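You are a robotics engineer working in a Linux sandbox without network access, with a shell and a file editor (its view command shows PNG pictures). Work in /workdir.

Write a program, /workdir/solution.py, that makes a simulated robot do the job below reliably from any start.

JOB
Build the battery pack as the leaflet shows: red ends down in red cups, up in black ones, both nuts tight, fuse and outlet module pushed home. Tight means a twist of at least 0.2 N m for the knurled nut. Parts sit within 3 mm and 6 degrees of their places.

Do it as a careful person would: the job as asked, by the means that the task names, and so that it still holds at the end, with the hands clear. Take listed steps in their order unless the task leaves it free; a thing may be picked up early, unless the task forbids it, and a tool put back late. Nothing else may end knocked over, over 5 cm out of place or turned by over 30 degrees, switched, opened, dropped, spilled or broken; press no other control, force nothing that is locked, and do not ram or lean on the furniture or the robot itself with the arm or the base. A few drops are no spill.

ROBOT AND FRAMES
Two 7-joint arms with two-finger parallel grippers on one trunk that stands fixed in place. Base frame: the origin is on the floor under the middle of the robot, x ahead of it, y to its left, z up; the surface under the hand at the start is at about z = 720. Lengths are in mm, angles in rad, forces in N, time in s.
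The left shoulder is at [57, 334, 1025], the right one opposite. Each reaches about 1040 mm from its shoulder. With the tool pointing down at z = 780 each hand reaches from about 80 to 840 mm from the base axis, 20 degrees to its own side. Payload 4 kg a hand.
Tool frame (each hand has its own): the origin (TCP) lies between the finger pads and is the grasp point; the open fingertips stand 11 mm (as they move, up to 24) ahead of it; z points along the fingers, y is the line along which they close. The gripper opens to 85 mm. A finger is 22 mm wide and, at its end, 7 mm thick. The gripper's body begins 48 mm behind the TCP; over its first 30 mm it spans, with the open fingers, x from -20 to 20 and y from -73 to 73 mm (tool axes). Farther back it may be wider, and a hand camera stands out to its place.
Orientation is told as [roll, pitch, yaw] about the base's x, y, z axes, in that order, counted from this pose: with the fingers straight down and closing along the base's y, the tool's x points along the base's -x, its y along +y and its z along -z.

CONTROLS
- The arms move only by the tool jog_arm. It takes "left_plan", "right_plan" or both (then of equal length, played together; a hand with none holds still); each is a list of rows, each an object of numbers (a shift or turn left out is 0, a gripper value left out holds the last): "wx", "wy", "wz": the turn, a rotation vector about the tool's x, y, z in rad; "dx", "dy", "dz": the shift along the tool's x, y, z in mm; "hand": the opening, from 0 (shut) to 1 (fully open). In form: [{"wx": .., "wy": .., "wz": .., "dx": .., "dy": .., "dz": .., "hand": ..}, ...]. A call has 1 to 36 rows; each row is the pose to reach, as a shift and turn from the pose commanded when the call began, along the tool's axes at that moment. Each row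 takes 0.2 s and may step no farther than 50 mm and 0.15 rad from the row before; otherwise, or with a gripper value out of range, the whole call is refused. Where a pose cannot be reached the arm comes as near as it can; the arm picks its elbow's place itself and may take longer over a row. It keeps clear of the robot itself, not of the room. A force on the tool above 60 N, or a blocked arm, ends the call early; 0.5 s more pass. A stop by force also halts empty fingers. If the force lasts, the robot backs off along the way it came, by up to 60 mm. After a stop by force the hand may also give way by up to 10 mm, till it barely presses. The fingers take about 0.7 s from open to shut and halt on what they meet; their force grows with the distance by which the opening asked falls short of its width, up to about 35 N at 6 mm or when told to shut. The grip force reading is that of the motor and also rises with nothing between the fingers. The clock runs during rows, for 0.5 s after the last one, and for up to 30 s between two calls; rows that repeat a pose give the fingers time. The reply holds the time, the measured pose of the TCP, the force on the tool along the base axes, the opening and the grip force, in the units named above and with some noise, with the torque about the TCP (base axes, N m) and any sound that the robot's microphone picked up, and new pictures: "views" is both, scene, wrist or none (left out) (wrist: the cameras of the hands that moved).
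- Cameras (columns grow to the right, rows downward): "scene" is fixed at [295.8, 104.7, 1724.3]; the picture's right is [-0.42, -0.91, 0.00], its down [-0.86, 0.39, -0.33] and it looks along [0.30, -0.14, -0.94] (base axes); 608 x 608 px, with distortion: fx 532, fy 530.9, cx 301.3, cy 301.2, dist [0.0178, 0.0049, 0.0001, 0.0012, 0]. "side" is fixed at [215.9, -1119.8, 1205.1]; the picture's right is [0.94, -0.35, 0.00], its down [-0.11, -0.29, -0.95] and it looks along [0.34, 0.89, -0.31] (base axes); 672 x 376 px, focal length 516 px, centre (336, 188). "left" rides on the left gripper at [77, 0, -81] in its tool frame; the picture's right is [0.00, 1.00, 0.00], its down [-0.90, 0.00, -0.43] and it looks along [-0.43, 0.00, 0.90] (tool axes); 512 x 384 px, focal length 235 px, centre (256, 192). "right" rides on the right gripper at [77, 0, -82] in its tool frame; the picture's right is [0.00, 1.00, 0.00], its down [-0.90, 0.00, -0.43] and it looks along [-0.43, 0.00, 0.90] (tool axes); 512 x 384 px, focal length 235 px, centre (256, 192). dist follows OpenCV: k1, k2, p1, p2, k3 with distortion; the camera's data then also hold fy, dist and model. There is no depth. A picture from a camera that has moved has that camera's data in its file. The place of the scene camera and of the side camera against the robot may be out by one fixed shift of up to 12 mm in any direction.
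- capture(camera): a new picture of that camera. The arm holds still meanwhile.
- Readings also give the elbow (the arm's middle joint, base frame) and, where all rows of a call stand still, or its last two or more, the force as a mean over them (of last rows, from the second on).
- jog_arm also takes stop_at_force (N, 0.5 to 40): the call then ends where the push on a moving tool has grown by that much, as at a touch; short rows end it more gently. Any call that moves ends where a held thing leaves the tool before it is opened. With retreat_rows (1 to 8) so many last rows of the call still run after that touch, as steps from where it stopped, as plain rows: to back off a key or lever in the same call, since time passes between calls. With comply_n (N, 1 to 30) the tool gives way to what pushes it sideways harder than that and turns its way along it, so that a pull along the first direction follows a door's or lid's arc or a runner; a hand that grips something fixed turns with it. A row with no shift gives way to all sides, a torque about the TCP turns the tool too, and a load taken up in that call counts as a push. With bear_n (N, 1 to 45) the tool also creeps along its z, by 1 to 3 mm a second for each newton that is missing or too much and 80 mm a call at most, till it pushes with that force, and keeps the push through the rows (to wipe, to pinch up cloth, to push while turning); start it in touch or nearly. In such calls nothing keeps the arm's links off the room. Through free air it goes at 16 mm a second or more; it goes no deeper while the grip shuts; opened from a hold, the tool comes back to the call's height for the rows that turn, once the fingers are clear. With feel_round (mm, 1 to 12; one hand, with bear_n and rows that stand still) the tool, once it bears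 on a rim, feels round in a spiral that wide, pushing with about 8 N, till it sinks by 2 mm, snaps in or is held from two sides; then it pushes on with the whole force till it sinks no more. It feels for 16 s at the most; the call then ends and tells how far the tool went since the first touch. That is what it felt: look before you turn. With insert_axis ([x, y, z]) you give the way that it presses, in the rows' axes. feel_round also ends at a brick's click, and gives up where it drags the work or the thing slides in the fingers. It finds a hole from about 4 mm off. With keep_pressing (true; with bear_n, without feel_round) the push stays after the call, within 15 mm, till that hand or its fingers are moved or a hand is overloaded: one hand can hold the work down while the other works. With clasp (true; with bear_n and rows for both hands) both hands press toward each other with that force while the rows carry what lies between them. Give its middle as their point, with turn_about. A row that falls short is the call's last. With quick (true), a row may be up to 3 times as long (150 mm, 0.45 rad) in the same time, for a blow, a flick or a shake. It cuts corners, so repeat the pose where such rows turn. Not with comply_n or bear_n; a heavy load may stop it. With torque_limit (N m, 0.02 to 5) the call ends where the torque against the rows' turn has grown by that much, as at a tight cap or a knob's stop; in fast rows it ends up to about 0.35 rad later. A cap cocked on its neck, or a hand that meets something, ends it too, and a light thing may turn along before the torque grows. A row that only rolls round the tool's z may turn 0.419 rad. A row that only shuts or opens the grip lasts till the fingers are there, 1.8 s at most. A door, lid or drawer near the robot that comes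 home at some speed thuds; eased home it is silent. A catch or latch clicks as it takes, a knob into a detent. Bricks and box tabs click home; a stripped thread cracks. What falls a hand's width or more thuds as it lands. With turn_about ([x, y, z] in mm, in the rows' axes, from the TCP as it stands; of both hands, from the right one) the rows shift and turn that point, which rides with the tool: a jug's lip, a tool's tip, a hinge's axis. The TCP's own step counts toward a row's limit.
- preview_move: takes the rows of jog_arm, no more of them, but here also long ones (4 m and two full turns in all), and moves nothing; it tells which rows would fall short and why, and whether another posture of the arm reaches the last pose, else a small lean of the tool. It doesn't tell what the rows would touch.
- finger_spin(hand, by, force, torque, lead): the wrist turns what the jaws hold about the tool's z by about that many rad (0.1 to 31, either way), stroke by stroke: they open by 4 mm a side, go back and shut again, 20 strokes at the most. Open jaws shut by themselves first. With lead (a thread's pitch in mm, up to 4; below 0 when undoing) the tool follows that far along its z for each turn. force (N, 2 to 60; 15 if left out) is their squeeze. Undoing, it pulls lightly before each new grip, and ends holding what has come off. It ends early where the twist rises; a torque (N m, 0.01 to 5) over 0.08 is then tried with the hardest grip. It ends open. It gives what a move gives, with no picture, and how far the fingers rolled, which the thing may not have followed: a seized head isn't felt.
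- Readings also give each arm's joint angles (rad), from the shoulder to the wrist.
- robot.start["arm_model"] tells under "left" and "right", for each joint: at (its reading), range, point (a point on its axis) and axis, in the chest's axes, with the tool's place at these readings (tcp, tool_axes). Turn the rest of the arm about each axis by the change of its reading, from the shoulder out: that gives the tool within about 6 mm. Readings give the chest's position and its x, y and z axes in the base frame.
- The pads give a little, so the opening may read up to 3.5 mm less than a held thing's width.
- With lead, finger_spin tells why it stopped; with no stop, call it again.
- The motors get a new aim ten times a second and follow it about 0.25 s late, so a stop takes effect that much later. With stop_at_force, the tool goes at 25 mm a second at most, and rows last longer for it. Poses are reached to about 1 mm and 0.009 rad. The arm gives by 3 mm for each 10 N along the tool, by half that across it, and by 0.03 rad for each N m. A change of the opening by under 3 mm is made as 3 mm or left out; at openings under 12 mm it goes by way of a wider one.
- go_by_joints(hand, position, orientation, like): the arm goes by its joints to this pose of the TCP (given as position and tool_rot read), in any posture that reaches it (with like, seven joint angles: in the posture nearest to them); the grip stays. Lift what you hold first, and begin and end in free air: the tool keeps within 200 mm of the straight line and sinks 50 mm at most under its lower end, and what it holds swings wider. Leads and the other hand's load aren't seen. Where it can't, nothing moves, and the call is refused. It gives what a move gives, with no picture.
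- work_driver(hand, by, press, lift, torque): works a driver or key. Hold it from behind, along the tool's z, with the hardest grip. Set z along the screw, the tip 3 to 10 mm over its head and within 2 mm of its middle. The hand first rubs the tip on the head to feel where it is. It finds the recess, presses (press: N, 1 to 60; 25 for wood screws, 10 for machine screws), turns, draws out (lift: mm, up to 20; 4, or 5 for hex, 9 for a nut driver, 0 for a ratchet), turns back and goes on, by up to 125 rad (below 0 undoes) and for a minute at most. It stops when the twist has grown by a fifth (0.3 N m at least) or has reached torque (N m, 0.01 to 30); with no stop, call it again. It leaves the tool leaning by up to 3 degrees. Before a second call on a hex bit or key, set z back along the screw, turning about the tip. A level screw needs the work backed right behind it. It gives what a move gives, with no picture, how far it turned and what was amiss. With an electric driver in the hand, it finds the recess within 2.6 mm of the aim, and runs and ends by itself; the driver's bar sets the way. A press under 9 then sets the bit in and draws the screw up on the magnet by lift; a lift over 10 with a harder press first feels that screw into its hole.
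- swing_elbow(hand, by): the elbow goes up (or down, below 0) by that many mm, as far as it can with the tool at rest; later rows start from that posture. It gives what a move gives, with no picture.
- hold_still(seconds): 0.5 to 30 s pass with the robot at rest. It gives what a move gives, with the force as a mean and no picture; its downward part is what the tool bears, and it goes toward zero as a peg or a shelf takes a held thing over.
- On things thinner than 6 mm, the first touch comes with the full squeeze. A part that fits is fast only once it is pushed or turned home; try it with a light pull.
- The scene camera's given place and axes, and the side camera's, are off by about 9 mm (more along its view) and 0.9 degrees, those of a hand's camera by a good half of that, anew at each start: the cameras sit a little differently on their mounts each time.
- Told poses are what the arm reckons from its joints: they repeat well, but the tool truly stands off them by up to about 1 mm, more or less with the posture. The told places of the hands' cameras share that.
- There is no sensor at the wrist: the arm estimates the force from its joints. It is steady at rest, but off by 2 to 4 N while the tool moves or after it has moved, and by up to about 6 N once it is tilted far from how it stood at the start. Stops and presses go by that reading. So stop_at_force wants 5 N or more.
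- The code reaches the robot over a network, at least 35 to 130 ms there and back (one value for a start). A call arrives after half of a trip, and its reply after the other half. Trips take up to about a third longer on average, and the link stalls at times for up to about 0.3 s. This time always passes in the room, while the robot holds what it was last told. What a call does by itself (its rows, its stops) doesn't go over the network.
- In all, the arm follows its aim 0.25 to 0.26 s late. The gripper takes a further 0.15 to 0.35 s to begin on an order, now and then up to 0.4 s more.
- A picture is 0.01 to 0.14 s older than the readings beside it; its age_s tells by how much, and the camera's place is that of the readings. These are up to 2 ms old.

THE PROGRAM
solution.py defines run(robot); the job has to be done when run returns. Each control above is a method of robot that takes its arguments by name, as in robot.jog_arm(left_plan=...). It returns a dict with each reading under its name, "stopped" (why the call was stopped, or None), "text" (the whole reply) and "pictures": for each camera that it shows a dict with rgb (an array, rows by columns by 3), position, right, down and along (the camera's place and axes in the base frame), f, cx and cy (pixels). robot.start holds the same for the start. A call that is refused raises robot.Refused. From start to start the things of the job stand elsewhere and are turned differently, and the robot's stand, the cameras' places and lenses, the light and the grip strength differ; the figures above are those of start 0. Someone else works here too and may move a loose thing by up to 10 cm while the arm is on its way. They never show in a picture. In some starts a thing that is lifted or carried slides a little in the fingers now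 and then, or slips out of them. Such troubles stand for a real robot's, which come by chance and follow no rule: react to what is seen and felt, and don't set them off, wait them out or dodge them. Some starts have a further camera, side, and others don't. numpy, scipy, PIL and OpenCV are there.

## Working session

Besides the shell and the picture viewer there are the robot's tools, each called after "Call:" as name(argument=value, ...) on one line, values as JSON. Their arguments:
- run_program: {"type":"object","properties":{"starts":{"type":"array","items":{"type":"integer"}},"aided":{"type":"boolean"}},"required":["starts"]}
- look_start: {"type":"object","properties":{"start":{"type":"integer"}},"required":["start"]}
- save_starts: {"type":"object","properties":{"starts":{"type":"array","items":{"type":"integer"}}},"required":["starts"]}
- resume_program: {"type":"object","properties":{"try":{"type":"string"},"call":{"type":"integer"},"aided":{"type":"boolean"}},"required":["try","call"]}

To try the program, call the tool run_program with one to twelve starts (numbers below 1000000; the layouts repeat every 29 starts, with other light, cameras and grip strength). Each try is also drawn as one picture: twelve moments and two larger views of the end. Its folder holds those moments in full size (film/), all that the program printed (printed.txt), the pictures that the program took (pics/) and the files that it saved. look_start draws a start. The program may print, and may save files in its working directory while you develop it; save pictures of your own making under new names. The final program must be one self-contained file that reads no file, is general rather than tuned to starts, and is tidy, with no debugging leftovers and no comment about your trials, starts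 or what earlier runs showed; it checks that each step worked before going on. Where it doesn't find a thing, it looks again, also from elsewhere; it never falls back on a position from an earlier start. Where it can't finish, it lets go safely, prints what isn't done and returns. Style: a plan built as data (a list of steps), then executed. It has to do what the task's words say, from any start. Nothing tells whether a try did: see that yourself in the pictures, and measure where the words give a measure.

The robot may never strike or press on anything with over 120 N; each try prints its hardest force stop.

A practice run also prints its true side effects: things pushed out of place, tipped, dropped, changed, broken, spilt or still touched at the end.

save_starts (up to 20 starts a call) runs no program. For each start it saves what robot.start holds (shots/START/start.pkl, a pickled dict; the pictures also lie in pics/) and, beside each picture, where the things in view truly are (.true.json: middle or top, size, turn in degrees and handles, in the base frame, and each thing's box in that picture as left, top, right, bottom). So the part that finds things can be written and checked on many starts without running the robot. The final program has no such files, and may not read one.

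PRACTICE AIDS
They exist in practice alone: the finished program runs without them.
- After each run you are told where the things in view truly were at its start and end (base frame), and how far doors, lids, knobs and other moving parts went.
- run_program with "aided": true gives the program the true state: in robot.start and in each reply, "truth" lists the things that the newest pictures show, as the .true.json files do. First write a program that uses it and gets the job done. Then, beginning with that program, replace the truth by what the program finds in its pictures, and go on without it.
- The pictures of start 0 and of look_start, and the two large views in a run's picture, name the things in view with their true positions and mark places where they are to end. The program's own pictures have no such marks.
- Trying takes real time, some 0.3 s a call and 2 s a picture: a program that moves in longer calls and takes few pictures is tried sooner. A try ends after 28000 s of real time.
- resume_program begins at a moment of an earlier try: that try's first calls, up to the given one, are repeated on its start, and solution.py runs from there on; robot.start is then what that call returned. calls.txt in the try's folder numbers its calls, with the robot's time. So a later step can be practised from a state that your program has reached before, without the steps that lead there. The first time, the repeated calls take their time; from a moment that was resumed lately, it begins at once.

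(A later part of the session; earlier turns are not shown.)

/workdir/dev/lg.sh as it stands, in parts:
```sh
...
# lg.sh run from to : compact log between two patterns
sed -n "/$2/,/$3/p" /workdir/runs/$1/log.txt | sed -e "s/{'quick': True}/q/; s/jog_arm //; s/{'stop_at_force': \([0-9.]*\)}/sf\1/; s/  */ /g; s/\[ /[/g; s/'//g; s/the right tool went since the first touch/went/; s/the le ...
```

View /workdir/v/m.jpg

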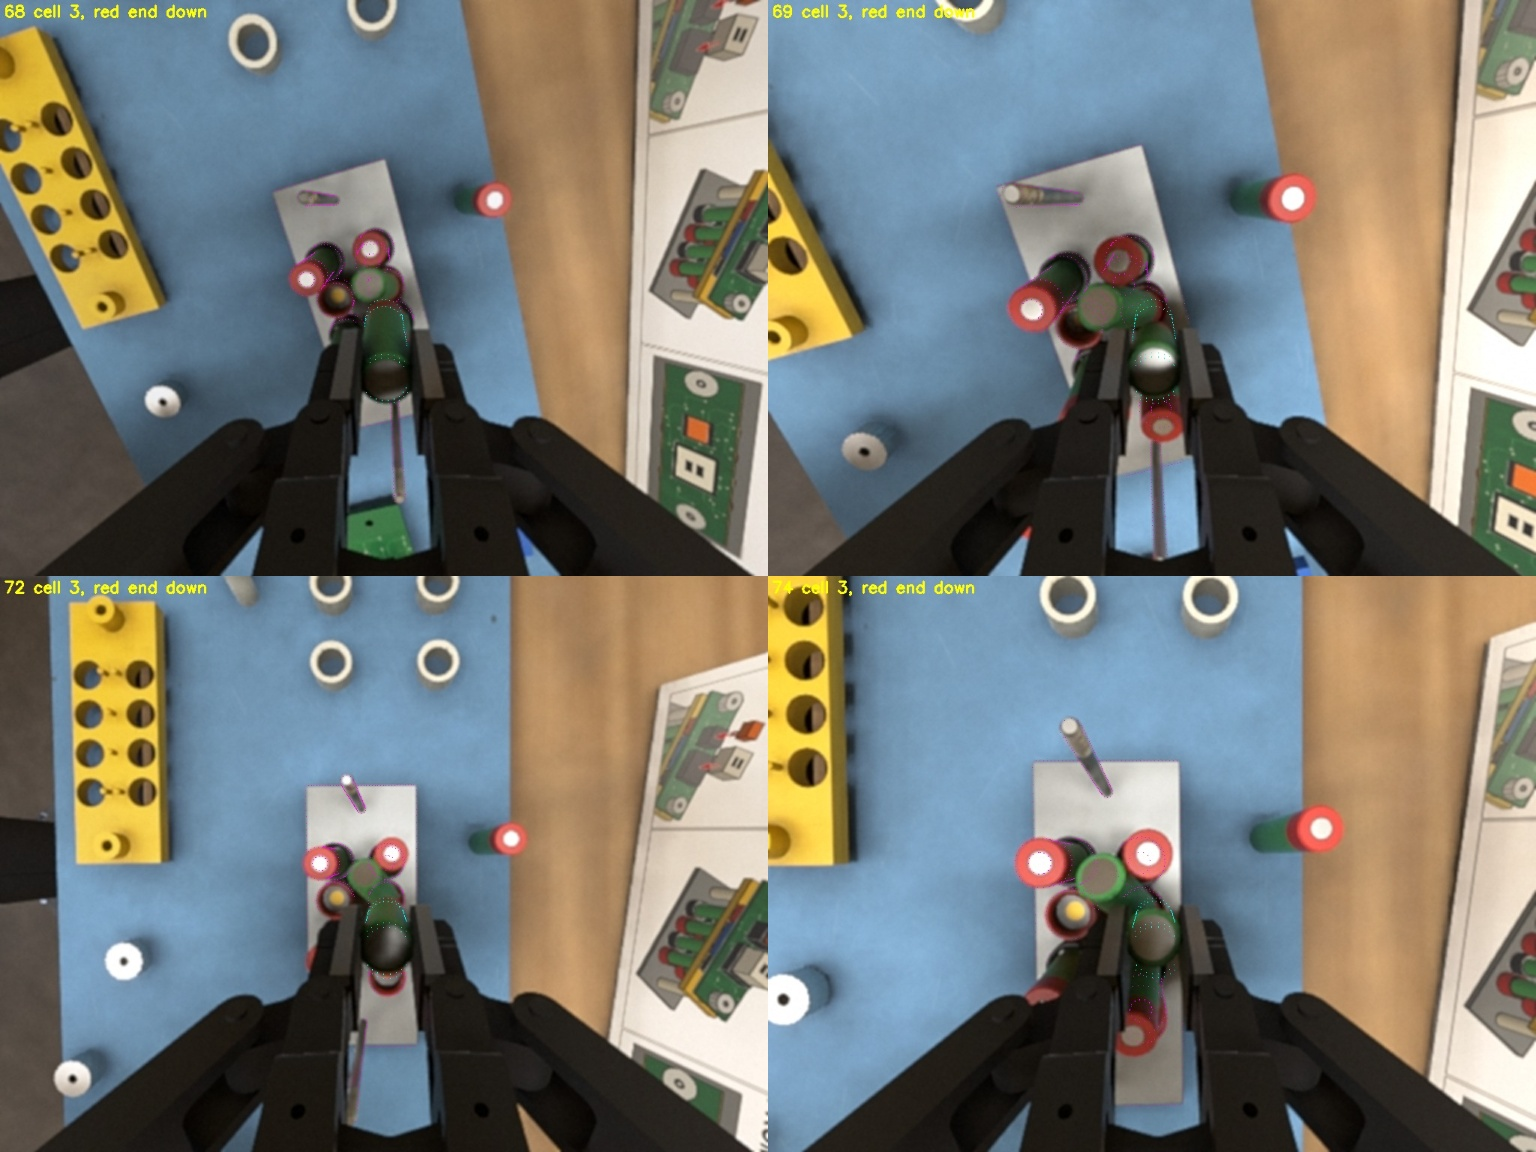

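```bash
cd /workdir; cat src/40_scene.py
```

```text
# ---------------------------------------------------------------------------
# The scene: where everything is, as far as the pictures have shown it.
# ---------------------------------------------------------------------------

LEAFLET = Shape("leaflet", [box(1, 0, 2, 420, 0, 297, "white")], step=20)
LARGE_PARTS = (BASE, HOLDER, BOARD)
COLOURED_PARTS = (CELL,) * 8 + (RED_LINK, BLUE_LINK, BLACK_LINK, FUSE)
PALE_PARTS = (SLEEVE, SLEEVE, NUT, NUT, OUTLET)
PARTS = LARGE_PARTS + COLOURED_PARTS + PALE_PARTS
STAND_HEIGHT = 8.0
CREDIBLE, SURE = 0.4, 0.5
QUARTER_TURNS = [pose(axes=axes) for axes in Rotation.create_group("O").as_matrix()]
VIEW_ERROR = np.array([0.6, 0.6, 0.4, 0.04, 0.04, 0.04])
FLAT, LOOSE, PLAY = (4, 4, 0, 0, 0, 10), (4, 4, 4, 6, 6, 10), (0.25, 0.25, 0.1, 0.1, 0.1, 0.15)
GRIPPED, SLID = (0.4, 0.5, 0.25, 0.3, 0.6, 0.4), (2, 0.5, 2, 0.3, 3, 0.4)
OFFERED, ARM_TO_ARM = (1.5, 1.5, 1.5, 0.4, 0.4, 0.4), (0.8, 0.8, 0.8, 0.1, 0.1, 0.1)


def sight_fingers(mount, views):
    """Shifts a camera on its mount until the hand's pads lie where its pictures show them."""
    traces = [Trace(view, Thing(pad_outlines(view.opening)), carried_along=True) for view in views]
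    for spans in ((either_way(12, 1.5), either_way(12, 1), either_way(24, 1.5)), (either_way(2, 0.5),) * 3):
        trials = motions(np.eye(4), *spans, [0], [0], [0])
        scores = sum(trace.rate(trace.view.tool @ trials @ inv(trace.view.tool)) for trace in traces[:2])
        mount.pose = inv(trials[scores.argmax()]) @ mount.pose
    adjust(traces, [Freedom([mount], mount.pose, [5, 5, 5, 0.05, 0.05, 0.05])], [2, 1.5])
    for view in views:
        view.cover_hand()
    return traces


def fit(thing, views, others, flat):
    """Fits a guess to the views, `flat` on its floor or in any attitude. Returns its merit, and notes its evidence."""
    shape, thing.evidence = thing.shape, 0.0
    traces = traces_of(thing, views, others, 4)
    if not traces:
        return 0.0
    near, swing = either_way(3, 1.5), np.degrees(2 / shape.radius) * np.arange(-2, 3)
    climb(thing, traces, motions(pose(thing.middle), either_way(10, 2.5), either_way(10, 2.5), [0], [0], [0], [0]))
    upright = shape.fold == ROUND and abs(thing.pose[2, 2]) > 0.95
    climb(thing, traces, motions(pose(thing.middle), near, near, [0] if flat else near, [0], [0], [0] if upright else swing))
    if not flat:
        climb(thing, traces, motions(pose(thing.middle), [0], [0], near, 1.5 * swing, 1.5 * swing, [0]))
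    freedom = Freedom([thing], pose(thing.middle), FLAT if flat else LOOSE)
    adjust(traces, [freedom], [3, 2, 2])
    traces = traces_of(thing, views, others, 4)
    adjust(traces, [freedom], [1.5])
    score = merit(agreement(traces))
    thing.evidence = (score - CREDIBLE / 2) * sum(len(trace.rows) for trace in traces)
    return score * (len(traces) > 1 or flat)


class Scene:
    """The mat, the leaflet and the parts whose places are known."""

    def __init__(self):
        self.mat, self.fixtures, self.things, self.pack = None, [], [], []
        self.first_views, self.first_solids = [], []

    def solids(self, *but):
        return self.fixtures + [solid for thing in self.things if thing not in but for solid in thing.solids]

    @property
    def loose(self):
        return [thing for thing in self.things if thing not in self.pack]

    def one(self, shape):
        return next((thing for thing in self.things if thing.shape is shape), None)

    def over_pack(self, thing):
        """Whether a thing lies on the pack, or leans over its base."""
        hull = apply(inv(self.pack[0].pose) @ thing.pose, thing.shape.hull)
        return (np.abs(hull[:, :2]) < BASE.high[:2] - 3).all(1).any()

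    def floor(self, points):
        """The height of the mat or the table under some points. On the robot's side, both end together."""
        local = apply(inv(self.mat.pose), points)[..., :2]
        return TABLE_HEIGHT * (local[..., 0] > MAT.low[0] - 4) + MAT_THICKNESS * (np.abs(local) < MAT.high[:2] + 4).all(-1)

    @staticmethod
    def find_mat(views):
        for guess, *_ in Volume(views, (400, -700, 732), (950, 700, 732), 6).guesses(MAT, 1):
            mat = Thing(MAT, shift(z=TABLE_HEIGHT - guess[2, 3]) @ guess @ turn(Z, 0 if guess[0, 0] > 0 else 180))
            for across, along, swing in ((18, 0, 3), (0, 210, 0), (9, 9, 1.5), (0, 120, 0), (6, 6, 1)):
                traces = traces_of(mat, views, None, len(views))
                climb(mat, traces, motions(
                    mat.pose, either_way(across, 3), either_way(along, 3), [0], [0], [0], either_way(swing, 0.5)))
            return mat
        return None

    def find_leaflet(self, views):
        """The solids of the leaflet, which leans back from its foot behind the mat."""
        edge, middle = self.mat.middle[0] + MAT.high[0], self.mat.middle[1]
        volume = Volume(views, (edge + 10, middle - 550, 720.5), (edge + 320, middle + 550, 720.5), 2.5)
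        for foot, *_ in volume.guesses(LEAFLET_FOOT, 1):
            foot = foot @ turn(Z, 0 if foot[0, 0] > 0 else 180) @ shift(-4)
            leaflet = Thing(LEAFLET, foot @ turn(Y, 22))
            traces = traces_of(leaflet, views, None, 10)
            for spans in ((4, 0, 9, 1), (0, 40, 6, 0), (3, 4, 3, 0.5)):
                ahead, along, lean, swing = map(either_way, spans, (1, 2, 1.5, 0.5))
                climb(leaflet, traces, motions(foot, ahead, along, [0], [0], lean, swing))
            adjust(traces, [Freedom([leaflet], foot, [3, 10, 0, 0, 5, 1])], [5, 4, 3, 2])
            return moved(leaflet.pose, [box(10, 0, 20, 424, z, z + 12) for z in range(0, 300, 12)])
        return []

    def calibrate(self, views, pad_traces, rounds):
        """Fits the errors of the views, the things and, given traces of the pads, the cameras' mounts to one another.

        Each round is a reach in pixels and the share of its usual error that a view may have.
        """
        traces = [trace for thing in [self.mat] + self.things for trace in traces_of(
            thing, views, Solids(self.solids(thing)[len(self.fixtures):]), 12 if thing.shape.radius > 60 else 4)]
        mounts = {trace.view.mount for trace in pad_traces}
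        freedoms = [Freedom([mount], mount.pose, [3, 3, 3, 0.6, 0.6, 0.6]) for mount in mounts]
        groups = [[thing] for thing in [self.mat] + self.loose] + [self.pack] * bool(self.pack)
        freedoms += [Freedom(group, pose(group[0].middle), LOOSE if group[0].askew else FLAT) for group in groups]
        for reach, share in rounds:
            errors = [Freedom([view.error], np.eye(4), share * VIEW_ERROR, view.error.pose) for view in views]
            adjust(traces + pad_traces, freedoms + errors, [reach])

    def missing(self, shapes, held=()):
        left = list(shapes)
        for thing in self.things + list(held):
            if thing.shape in left:
                left.remove(thing.shape)
        return left

    def detect(self, views, shapes, guesses, enough):
        """Adds those of the shapes that the views bear out well enough, and returns the others.

        Each guess is a shape, some poses for it at one place, and whether they lie flat on the floor.
        """
        others, found, wanted = Solids(self.solids()), [], list(shapes)
        for shape, group, flat in guesses:
            things = [Thing(shape, place) for place in group]
            for ways in ([],) if enough == SURE or flat else (QUARTER_TURNS if shape.radius < 45 else [], [], []):
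                scores = {thing: fit(thing, views, others, flat) for thing in things}
                things.sort(key=lambda thing: -scores[thing] if flat else -thing.evidence * self.could_rest(thing))
                things[5:] = [Thing(shape, things[0].pose @ about(shape.handle.centres[0], way)) for way in ways]
            found.append((scores[things[0]], flat, things[0]))
        for score, flat, thing in sorted(found, key=lambda entry: -entry[0] - 0.1 * entry[1]):
            if thing.shape in wanted and score > CREDIBLE / 2:
                others, loose = Solids(self.solids()), Thing(thing.shape, thing.pose)
                better = fit(loose, views, others, False)
                thing.askew = not flat or better > score + 0.1 and self.propped(loose)
                if thing.askew:
                    score, thing.pose = better, loose.pose
                if score > enough and self.could_rest(thing):
                    wanted.remove(thing.shape)
                    self.things.append(thing)
        return wanted

    def could_rest(self, thing):
        """Whether a thing lies on something, but keeps out of the table and the known things, save what it may plug into."""
        hull, known = apply(thing.pose, thing.shape.hull), Solids(self.solids())
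        height = hull[:, 2].min() - TABLE_HEIGHT
        room = min(height, Solids(self.solids(*self.pack[1:])).distance(hull).min(), known.distance(thing.middle[None])[0])
        return room > -4 and min(height, known.distance(hull).min()) < 3 + STAND_HEIGHT * (thing.shape in LARGE_PARTS)

    def propped(self, thing):
        """Whether it could be resting on more than one floor."""
        hull = apply(thing.pose, thing.shape.hull)
        edge = np.abs(np.abs(apply(inv(self.mat.pose), hull)[:, :2]) - MAT.high[:2]).min()
        return edge < 3 or Solids(self.solids(thing)[1:]).distance(hull).min() < 3

    def volume(self, views, wide, top):
        """The space over the table in voxels, less what the first views showed there beside the parts."""
        x, y, _ = self.mat.middle
        block = (x - 182, y - wide, 723), (x + 270, y + wide, top), 3.5
        volume = Volume(views, *block, self.solids()[1:], self.floor)
        if self.first_views:
            volume.values = cv2.subtract(volume.values, Volume(self.first_views, *block, self.first_solids, self.floor).values)
        return volume

    def seek(self, views, shapes):
        """Looks for shapes as they would lie flat near the mat; then for those still missing farther, higher and askew."""
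        for spare, thorough in ((1, False), (10, False), (4, True)):
            if not shapes:
                break
            volume, guesses = self.volume(views, *((620, 880) if thorough else (480, 779))), []
            for shape in dict.fromkeys(shapes):
                places, flat = shapes.count(shape) + spare, shape not in LARGE_PARTS
                if flat or not thorough:
                    guesses += [(shape, group, flat) for group in volume.guesses(shape, places, self.floor if flat else None)]
                if thorough:
                    guesses += [(shape, group, False) for group in volume.tumbled(shape, places)]
            shapes = self.detect(views, shapes, guesses, CREDIBLE if thorough else SURE)

    def level(self, thing):
        """Sets a thing that was fitted in any attitude flat on the mat or on a stand, if it all but lies so."""
        place = about(thing.pose[:3, 3], aligning(thing.pose[:3, 2], Z)) @ thing.pose
        for rise in self.floor(thing.middle) + np.array([0, STAND_HEIGHT]) - place[2, 3]:
            if abs(rise) < 2.5 and angle(thing.pose[:3, 2], Z) < 1.5:
                thing.pose, thing.askew = shift(z=rise) @ place, False

    def set_up(self, views):
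        """Finds the mat and the leaflet. Returns the traces of the pads, by which the cameras' mounts are fitted."""
        pad_traces = [trace for mount in {view.mount for view in views}
                      for trace in sight_fingers(mount, [view for view in views if view.mount is mount])]
        self.mat = self.find_mat(views)
        if self.mat:
            self.calibrate(views, pad_traces, [(5, 0.02), (5, 0.02), (4, 0.05), (3, 0.1)])
            self.fixtures = self.mat.solids + self.find_leaflet(views)
        return pad_traces

    def review(self, views):
        """Forgets the loose things that new views do not bear out, and finds the pack again."""
        self.calibrate(views, [], [(3, 0.4), (2, 0.5)])
        for thing in self.loose:
            if fit(thing, views, Solids(self.solids(thing)), not thing.askew) < CREDIBLE:
                self.things.remove(thing)
        if self.pack:
            base = self.pack[0]
            whole = Shape("pack", [solid for thing in self.pack for solid in moved(thing.seat, thing.shape.solids)], fold=1, step=6)
            others, found = Solids(self.solids(*self.pack)), [Thing(whole, base.pose)]
            scores = [fit(found[0], views, others, True)]
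            if scores[0] < CREDIBLE:
                volume = Volume(views, base.middle - [230, 230, 53], base.middle + [230, 230, 70], 4, others.items[1:], self.floor)
                found += [Thing(whole, guess) for group in volume.guesses(whole, 2, self.floor) for guess in group]
                scores += [fit(guess, views, others, True) for guess in found[1:]]
            base.pose = found[int(np.argmax(scores))].pose
            self.tidy_pack()

    def take_in(self, views, held):
        """Builds or renews the scene from views of the whole mat. The parts in the hands are not sought."""
        pad_traces = []
        if self.mat:
            self.review(views)
        else:
            pad_traces = self.set_up(views)
        if not self.mat:
            return
        if self.missing(LARGE_PARTS, held):
            self.seek(views, self.missing(LARGE_PARTS, held))
            self.calibrate(views, pad_traces, [(4, 0.05), (3, 0.1), (3, 0.2), (2, 0.4)])
            for thing in self.loose:
                if thing.shape in LARGE_PARTS and thing.askew:
                    self.level(thing)
                    if not thing.askew and thing.pose[2, 3] > self.floor(thing.middle) + 4:
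                        self.fixtures += moved(shift(z=-STAND_HEIGHT) @ thing.pose, [box(0, 0, 50, 140, 0, 7.5, "wood")])
        if not self.pack and self.one(BASE):
            self.join(self.one(BASE), np.eye(4))
        for shapes in (COLOURED_PARTS, PALE_PARTS):
            self.seek(views, self.missing(shapes, held))
        self.calibrate(views, pad_traces, [(2, 0.4), (2, 0.5), (1.5, 0.5)])
        if not self.first_views and not self.missing(PARTS, held):
            self.first_views, self.first_solids = list(views), self.solids()[1:]

    def join(self, thing, seat):
        """Makes a thing a part of the pack, at a pose in the frame of the pack's base."""
        thing.seat = seat
        self.pack.append(thing)

    def tidy_pack(self):
        for thing in self.pack[1:]:
            thing.pose = self.pack[0].pose @ thing.seat

    def follow(self, view, things, hiding=()):
        """Corrects the pose of some things, as one but for their play, from a new view. Returns its merit."""
        def traces():
            made = [Trace(view, thing, Solids(self.solids(thing) + list(hiding))) for thing in things]
            return [trace for trace in made if len(trace.rows) >= 10]

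        self.tidy_pack()
        frame, seen = pose(np.mean([thing.middle for thing in things], 0)), traces()
        if not seen:
            return 0.0
        near, swing = either_way(6, 1.5), either_way(2, 1) * 40 / max(40, things[0].shape.radius)
        trials = motions(frame, near, near, [0], [0], [0], swing)
        scores = sum(len(trace.rows) * trace.rate(trials) for trace in seen)
        if scores.max() > 1.15 * scores[len(scores) // 2]:
            for thing in things:
                thing.pose = trials[scores.argmax()] @ thing.pose
            seen = traces()
        freedoms = [Freedom([view.error], np.eye(4), VIEW_ERROR), Freedom(things, frame, LOOSE if things[0].askew else FLAT)]
        freedoms += [Freedom([thing], pose(thing.middle), PLAY) for thing in things[1:]]
        adjust(seen, freedoms, [3, 2, 1.5, 1.5])
        return merit(np.average([trace.agreement() for trace in seen], 0, [len(trace.rows) for trace in seen]))

    def sound(self, view, thing, heights):
        """Seats a thing of the pack at that one of some heights over the base's foot which a view bears out best."""
        rises = np.array([shift(z=height - thing.seat[2, 3]) for height in heights])
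        thing.seat = rises[Trace(view, thing, Solids(self.solids(thing))).rate(rises).argmax()] @ thing.seat
        self.tidy_pack()

    def fit_load(self, views, load):
        """Fits a held part to the view of its own hand, and to any from the other hand.

        Returns a merit and a pose in the tool frame for each of two cases: it lies as it was gripped, or it has slid.
        """
        hand, opening, outside = views[0].hand, views[0].opening, views[1:]
        frame, gripped = hand @ shift(z=fingertip(opening) - 8), hand @ load.gripped
        others = Solids(self.solids() + moved(hand, gripper(opening)[:11] if outside else []))

        def traces(guess):
            for view in views:
                trace = Trace(view, guess, others)
                if len(trace.rows) >= 8:
                    yield trace

        def settle(start, spread):
            guess = Thing(load.shape, start)
            errors = [Freedom([view.error], np.eye(4), ARM_TO_ARM) for view in outside]
            adjust(list(traces(guess)), [Freedom([guess], frame, spread)] + errors, [2 + len(outside), 1.5, 1.5])
            score = sum(merit(trace.agreement()) for trace in traces(guess)) / len(views)
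            for view in outside:
                view.error.pose = np.eye(4)
            return score, inv(hand) @ guess.pose

        spans = either_way(10, 1), [0], either_way(12, 1), [0], either_way(20, 2), [0]
        slides, trials, slid = grid(*spans) / [8, 1, 12, 1, 12, 1], motions(frame, *spans), []
        ratings = sum(trace.rate(trials) for trace in traces(Thing(load.shape, gripped))) * (1 - 0.1 * norm(slides, axis=1))
        for _ in range(3 * len(views)):
            i = ratings.argmax()
            ratings[norm(slides - slides[i], axis=1) < 0.3] = 0
            score, place = settle(trials[i] @ gripped, SLID)
            slid.append((score - 0.05 * norm(slides[i]), place))
        return settle(gripped, GRIPPED), max(slid, key=lambda case: case[0])

    def bears_out(self, view, thing, exactly):
        """Whether a view shows a thing where it is thought to be, exactly or roughly; None where it cannot tell."""
        trace = Trace(view, thing, Solids(self.solids(thing)))
        if trace.share < 0.4 or len(trace.rows) < 15:
            return None
        edges, colours = trace.agreement()
        return bool(edges > 0.27 if exactly else merit((edges, colours)) > 0.12 or colours > 0.6)

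    def gone(self, view):
        """The loose things that a view should show well, and does not."""
        for thing in self.loose:
            local = apply(inv(view.frame), thing.middle)
            if norm(local) < 330 and local[2] > 0.7 * norm(local) and self.bears_out(view, thing, False) is False:
                yield thing
```

```bash
cd /workdir; grep -n "passed its limit" runs/018_start52/log.txt | cut -c1-100; n=$(grep -n "passed its limit" runs/018_start52/log.txt | head -1 | cut -d: -f1); sed -n "$((n-22)),$((n+8))p" runs/018_start52/log.txt | sed -e "s/{'quick': True}/q/; s/jog_arm //; s/  */ /g" | cut -c1-260; echo; n=$(grep -n "did not get there" runs/018_start54/log.txt | head -1 | cut -d: -f1); sed -n "$((n-12)),$((n+30))p" runs/018_start54/log.txt | sed -e "s/{'quick': True}/q/; s/jog_arm //; s/  */ /g" | cut -c1-260
```

```text
349:      > stopped in row 4 (left hand): the force on the tool passed its limit at 60 N (the readin
350:!! cell 8, red end down: stopped in row 4 (left hand): the force on the tool passed its limit at
 #327 t469.8 R [ 738.6 -130. 831. ] r5 e[0.2 0. 0. ]/0.22 F[0.5 0.9 0.9] o18.0
 v102 load cell merit 0.54 off [-0.23 0.09 -0.1 0.11] far 0.62 [-2.06 0.26 2.9 2.67]
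 v102 follow base merit 0.53 moved [0.01 0.1 0. ] 0.19 err [ 0. -0. -0.06]
 miss 0.29 [ 0.35 -0.09 15.44 0. 0.08 0.15]
 #329 t473.4 {'stop_at_force': 7.0} R [ 738.8 -130. 815. ] r11 e[ 0.2 -0. 5. ]/0.11 F[-0.1 -0.5 2.8] o18.0
 > touch
 sink h -0.6 drift [0.2 0. ]
 #330 t474.7 R [ 738.8 -130. 814.9] r1 e[ 0. 0. -0.1]/0.00 F[-0.1 -0.5 2.4] o31.9
 #331 t475.9 R [ 738.5 -129.4 856.4] r3 e[-0.3 0.6 -0.6]/0.11 F[ 1.2 -0.5 0.2] o31.9
 v103 follow base merit 0.54 moved [-0.15 0.35 0. ] 0.05 err [ 0.02 0.01 -0.38]
 v103 bears cell True share 0.56 [0.68 0.85] [ 738. -130. 774.]
RESULT cell 7, red end down True troubles 1
STEP cell 8, red end down t476 call 332
 MOVE fetch left cost 5.3 [ 518.2 -129.1 758.7] z [-0.01 -0.03 -1. ] y [-0.92 0.38 -0. ] 18.0 1.5s
 #334 t481.4 q L [ 517.6 -129.9 790.4] r12 e[-0.6 -0.8 -0.7]/0.33 F[ 1. 0.4 -0.5] o37.9 q7 1.3 E[ 307 63 1237] R [ 449.6 -469.8 979.9] r12 e[-0.4 0.2 0.3]/0.29 F[0.3 1.1 0.8] o31.9 q7 1.0 E[ 212 -306 1416]
 v104 follow cell merit 0.69 moved [ 0.01 -1.35 0. ] 0.19 err [-0.05 0.01 0.23]
 #336 t483.6 {'stop_at_force': 10} L [ 517.3 -130.3 758.2] r5 e[-1. 0.2 -0.7]/0.28 F[ 1.1 -1.2 -1.1] o37.9
 #337 t485.1 L [ 517.5 -130.7 758.8] r1 e[-0.8 -0.2 -0.1]/0.28 F[ 2.5 -2. -0.2] o18.5
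 MOVE pass left cost 3.9 [583.5 12.6 910.6] z [ 0.38 -0.69 -0.61] y [ 0.85 -0. 0.53] 18.0 0.0s
 #339 t487.8 q L [ 521.6 -121.9 849.6] r5 e[-1. -0.9 -0.4]/0.21 F[ 2.2 1.1 -2.1] o18.5 q7 1.1 E[ 290 84 1278] R [ 504.6 -250.5 972.3] r5 e[-0.3 0.1 0.1]/0.19 F[-0.1 -0.2 -0.1] o34.8 q7 0.2 E[ 194 -278 1420]
 #340 t490.6 q L [543.1 -55.1 871.3] r8 e[-14.3 -10.6 -13.4]/3.01 F[ -9.8 -15.8 -17.2] o18.5 q7 0.3 E[ 255 160 1357] R [552.9 -66.3 979. ] r8 e[ 3.9 8.9 12.8]/1.45 F[10. 15.3 15.4] o31.2 q7 -0.2 E[ 233 -261 1402]
 #341 t491.8 q L [556.2 -34.6 864. ] r6 e[-27.2 -47.4 -46.7]/58.60 F[ 6.5 7.7 -2.8] o18.5 q7 0.2 E[ 276 184 1355] R [548.1 -66. 974.9] r6 e[-0.9 9.2 8.7]/1.80 F[-5.6 -8. 0.9] o34.8 q7 -0.2 E[ 236 -262 1401]
 > stopped in row 4 (left hand): the force on the tool passed its limit at 60 N (the readings are from after the stop) {'stops so far': '1, the hardest at 60 N'} 
!! cell 8, red end down: stopped in row 4 (left hand): the force on the tool passed its limit at 60 N (the readings are from after the stop); the commanded pose is now the measured one
 #342 t493.1 L [553. -35.3 901.4] r3 e[ -3.2 -0.7 -12.6]/1.61 F[ 7.2 4.7 -15.6] o18.0
 > {'stops so far': '1, the hardest at 60 N'} 
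 #344 t494.8 q L [596.3 -4.6 952.5] r2 e[-1.4 -6.2 12. ]/1.44 F[ 2.1 0. -3.1] o18.0 q7 -0.6 E[ 267 124 1328] R [555.7 -67.4 965.7] r2 e[ 0.6 3. -0.9]/0.25 F[0.1 0.2 0.1] o85.2 q7 0.3 E[ 262 -262 1388]
 > {'stops so far': '1, the hardest at 60 N'} 
 #345 t497.9 q L [619.9 19.4 959.8] r10 e[-0.1 -0.6 -0.2]/0.11 F[ 0.6 -0.6 -2.8] o18.0 q7 -0.8 E[ 323 125 1281] R [590.5 -92.7 925.5] r10 e[ 0.4 -0.2 0.6]/0.51 F[ 0.4 -0.3 0.5] o85.2 q7 2.6 E[ 382 -286 1292]
 > {'stops so far': '1, the hardest at 60 N'} 
 v105 EXAM cell merit 0.66 off [-0.33 0.04 -0.13 -0.04] far 0.66 [-0.33 0.03 -0.31 -0.25]

 #130 t225.6 q L [784.2 110.5 947.6] r3 e[0.7 0.9 0.4]/0.19 F[-0.3 -1.6 -0.8] o85.3 q7 0.7 E[ 318 121 1283] R [ 761.4 -455. 943.7] r3 e[ 0.1 0.4 -1.6]/0.26 F[-0.5 0.7 -2.6] o85.3 q7 0.1 E[ 326 -335 1351]
 #134 t228.1 q L [762.7 345.6 947.5] r4 e[ 1. -1.5 0.3]/0.13 F[ 0.7 -1.2 0.5] o85.3 q7 0.4 E[ 332 142 1285] R [ 782.2 -219.6 945.3] r4 e[-0.6 -1.4 -0. ]/0.10 F[ 0.6 0.7 -0.4] o85.3 q7 0.4 E[ 338 -323 1341]
 #138 t230.7 q L [596.7 420.9 957.9] r4 e[ 0.4 1.9 -0.6]/0.29 F[ 1.1 -1.1 1.4] o85.3 q7 0.3 E[ 306 168 1326] R [ 582. -140.8 955.7] r4 e[0.2 0.3 0.2]/0.27 F[-0.1 -0.8 -0.2] o85.3 q7 0.2 E[ 265 -266 1386]
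 #142 t233.7 q L [584.2 33.1 956.8] r6 e[ 1. 1.1 -0.2]/0.18 F[-0.8 1.2 0.5] o85.3 q7 0.5 E[ 228 75 1314] R [ 597.2 -524.2 956.9] r6 e[1.8 2.7 0.1]/0.38 F[ 0.3 0. -0.4] o85.3 q7 -0.1 E[ 270 -358 1388]
STOCK missing ['cell'] hold[550 41 752] boar[ 670 -349 752] red [ 606 -256 737] blue[ 770 -302 737] blac[ 779 -374 737] fuse[ 793 -220 740]/90 cell[869 213 729]/90 cell[504 344 729]/90 cell[597 298 764] cell[863 84 752] cell[512 238 764] outl[ 516 -251 747] nu
 MOVE fetch left cost 1.7 [590.7 297.8 804.5] z [ 0.37 -0. -0.93] y [-0.01 -1. -0. ] 18.0 1.0s
 #146 t266.3 q L [590. 297.1 840.1] r5 e[-0.7 -0.7 0.6]/0.31 F[-0.9 -0.6 0.2] o38.1 q7 1.0 E[ 286 153 1332]
 v59 follow cell merit 0.55 moved [-0.02 0.06 0. ] 0.00 err [ 0.02 0. -0.02]
 #148 t269.4 {'stop_at_force': 10} L [590.7 298.4 805.6] r5 e[0. 0.5 1.1]/0.16 F[ 1.7 -1.8 1.8] o38.1
 #149 t270.8 L [590.2 298.5 805.5] r1 e[-0.5 0.6 1. ]/0.21 F[ 1.5 -0.7 1.3] o18.0
 MOVE seat left cost 0.3 [734.8 -96.8 815.2] z [ 0.19 -0.33 -0.93] y [-0.87 -0.5 -0. ] None 0.0s
 #151 t275.1 q L [ 738.4 -102.6 874.9] r15 e[ 3.6 -5.8 32.9]/2.48 F[-1.7 0.5 28.9] o18.0 q7 0.9 E[ 373 97 1183]
!! cell 5, red end up: the left hand did not get there
 #152 t276.2 L [736.4 -97.3 892.4] r3 e[ -2. 5.3 -32.5]/2.62 F[ 1.7 -1.4 0.4] o18.0
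 #154 t278.5 q L [693.2 -53.5 918. ] r3 e[ 0.5 -0.2 0.3]/0.11 F[0.3 0.6 0.8] o18.0 q7 0.2 E[ 353 92 1211] R [ 591.5 -398.6 939.7] r3 e[-0.9 -2.6 -0.2]/0.32 F[ 1.2 -1.5 -1. ] o85.3 q7 0.6 E[ 248 -407 1393]
 #155 t279.8 q L [649. -9.2 943.5] r3 e[-0.1 0.1 0.4]/0.10 F[ 0.2 0.9 -1. ] o18.0 q7 -0.3 E[ 327 82 1235] R [ 587.1 -269.1 923.6] r3 e[-0.6 -1.3 0.7]/0.18 F[ 0.5 -1.1 0.5] o85.3 q7 1.3 E[ 259 -491 1359]
 #156 t281.4 swing_elbow {'hand': 'right', 'by': 300} R [ 587.2 -269.4 923.7] F[-0.1 -1.3 1. ] o85.3 q7 1.5 E[ 274 -430 1373]
 #157 t282.7 q L [619.7 19.8 959.9] r3 e[-0.3 -0.2 -0.1]/0.24 F[-0.3 -0.3 -1.5] o18.0 q7 -0.7 E[ 309 73 1246] R [ 582.5 -140.1 905.9] r3 e[-0.4 -0.4 0.1]/0.54 F[ 0.2 -1.2 1.2] o85.3 q7 2.1 E[ 326 -577 1238]
 #158 t285.0 swing_elbow {'hand': 'right', 'by': 300} R [ 582.4 -139.6 905.7] F[ 0.4 -2. 0.1] o85.3 q7 2.4 E[ 348 -438 1312]
 #159 t285.8 q L [619.8 19.6 959.9] r1 e[-0.2 -0.4 -0.1]/0.33 F[ 0.7 0.7 -1.5] o18.0 q7 -0.7 E[ 309 73 1247] R [581.3 -97.2 900.5] r1 e[-0.1 -0.3 0.3]/0.53 F[1.2 0. 0.2] o85.3 q7 2.7 E[ 373 -477 1264]
 #160 t287.1 swing_elbow {'hand': 'right', 'by': 300} R [581.2 -97.1 900.4] F[1.3 0.3 0.8] o85.3 q7 2.7 E[ 381 -423 1281]
 v60 EXAM cell merit 0.27 off [-0.13 0.03 -0.14 0.14] far 0.60 [ 1.59 -0.03 -3.23 -6.01]
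 MOVE seat left cost 0.9 [736.2 -94.8 810.9] z [ 0.12 -0.46 -0.88] y [-0.97 -0.26 -0. ] None 0.0s
 #164 t290.0 q L [646.4 -5.5 944.5] r2 e[ 0.6 0.1 -0.6]/0.48 F[0. 2.6 1. ] o18.0 q7 -0.3 E[ 330 88 1238] R [ 543.3 -202.5 923.2] r2 e[-0.4 1.1 0.1]/0.18 F[0.2 1.5 0.8] o85.3 q7 2.2 E[ 311 -338 1362]
 #165 t292.0 q L [671.8 -31. 930. ] r2 e[ 0.2 0.1 -0.3]/0.19 F[-0.4 2.4 -0.3] o18.0 q7 0.1 E[ 347 101 1231] R [ 506.4 -309.3 946.1] r2 e[0.2 0.9 0.2]/0.39 F[ 0.1 -0.2 0.5] o85.3 q7 1.7 E[ 257 -316 1396]
 #166 t293.7 q L [696.5 -55.7 914.1] r2 e[-0.9 0.9 -1.3]/0.34 F[ 0.7 -1.4 -0.8] o18.0 q7 0.5 E[ 370 133 1230] R [ 468.8 -416.4 968.6] r2 e[ 0.1 0.3 -0. ]/0.51 F[0.6 0.3 0.5] o85.3 q7 1.3 E[ 232 -294 1407]
 #167 t295.8 q L [ 741.7 -100.5 872.6] r5 e[ 5.5 -5.7 34.9]/2.85 F[1.1 1.3 2.2] o18.0 q7 1.0 E[ 419 188 1192] R [ 449.9 -470.3 980.3] r5 e[-0.1 -0.3 0.3]/0.32 F[ 1.1 -0.4 1.2] o85.3 q7 1.1 E[ 229 -282 1407]
 > stopped in row 5 (left hand): the arm was blocked {'stops so far': 1} 
!! cell 5, red end up: stopped in row 5 (left hand): the arm was blocked; the commanded pose is now the measured one
 #168 t297.7 L [ 741.6 -100.1 923. ] r3 e[-0.1 0.4 0.4]/0.25 F[ 0. 0.8 -1.8] o18.0
 > {'stops so far': 1} 
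 #170 t299.6 q L [714.8 -74.3 931.5] r2 e[ 0.2 -0.7 0.5]/0.28 F[ 0. 1.6 -1.7] o18.0 q7 0.6 E[ 390 165 1227] R [ 487.8 -364.9 958.7] r2 e[ 0.6 -1.1 0.1]/0.22 F[1.4 0. 1.4] o85.3 q7 1.4 E[ 241 -306 1404]
 > {'stops so far': 1} 
 #171 t300.8 q L [687.5 -47.5 939.6] r2 e[-0.1 -0.6 0.3]/0.40 F[0.1 0.4 0.2] o18.0 q7 0.2 E[ 368 150 1247] R [ 524.7 -257.4 937.6] r2 e[ 0.1 -0.2 0.6]/0.36 F[ 0.8 -1.5 0. ] o85.3 q7 1.9 E[ 280 -325 1384]
 > {'stops so far': 1} 
 #172 t302.0 q L [659.8 -20.1 948.3] r2 e[-0.8 0. 0.7]/0.28 F[ 0.1 -0.3 -0.4] o18.0 q7 -0.2 E[ 348 134 1261] R [ 562.4 -151.2 915.7] r2 e[ 0.5 -0.5 0.4]/0.07 F[ 1.1 -0.6 1.3] o85.3 q7 2.4 E[ 341 -375 1335]
 > {'stops so far': 1} 
 #173 t303.4 q L [619.9 19.3 960.1] r3 e[-0.1 -0.7 0.1]/0.26 F[-1.5 0.2 1.8] o18.0 q7 -0.8 E[ 318 112 1276] R [580. -97.4 904.3] r3 e[-0.6 -0. -0.1]/0.20 F[-0.1 -0.5 -0.6] o85.3 q7 2.7 E[ 379 -411 1287]
 > {'stops so far': 1} 
 v62 EXAM cell merit 0.43 off [ 0.71 0.04 0.1 -0.5 ] far 0.67 [ 1.12 -0.04 -1.23 -5.05]
 MOVE seat left cost 1.3 [729.7 -98. 808.5] z [ 0.47 -0.28 -0.84] y [-0.5 -0.86 -0. ] None 0.0s
 #177 t306.2 q L [656.5 -19.6 937.4] r2 e[-0. -0.1 0.2]/0.10 F[0.1 0. 0.5] o18.0 q7 -0.5 E[ 309 108 1282] R [ 543.6 -202.9 925.8] r2 e[ 0.5 1. -0.2]/0.35 F[ 1.1 -0.1 0. ] o85.3 q7 2.2 E[ 312 -336 1362]
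 > {'stops so far': 1} 
```

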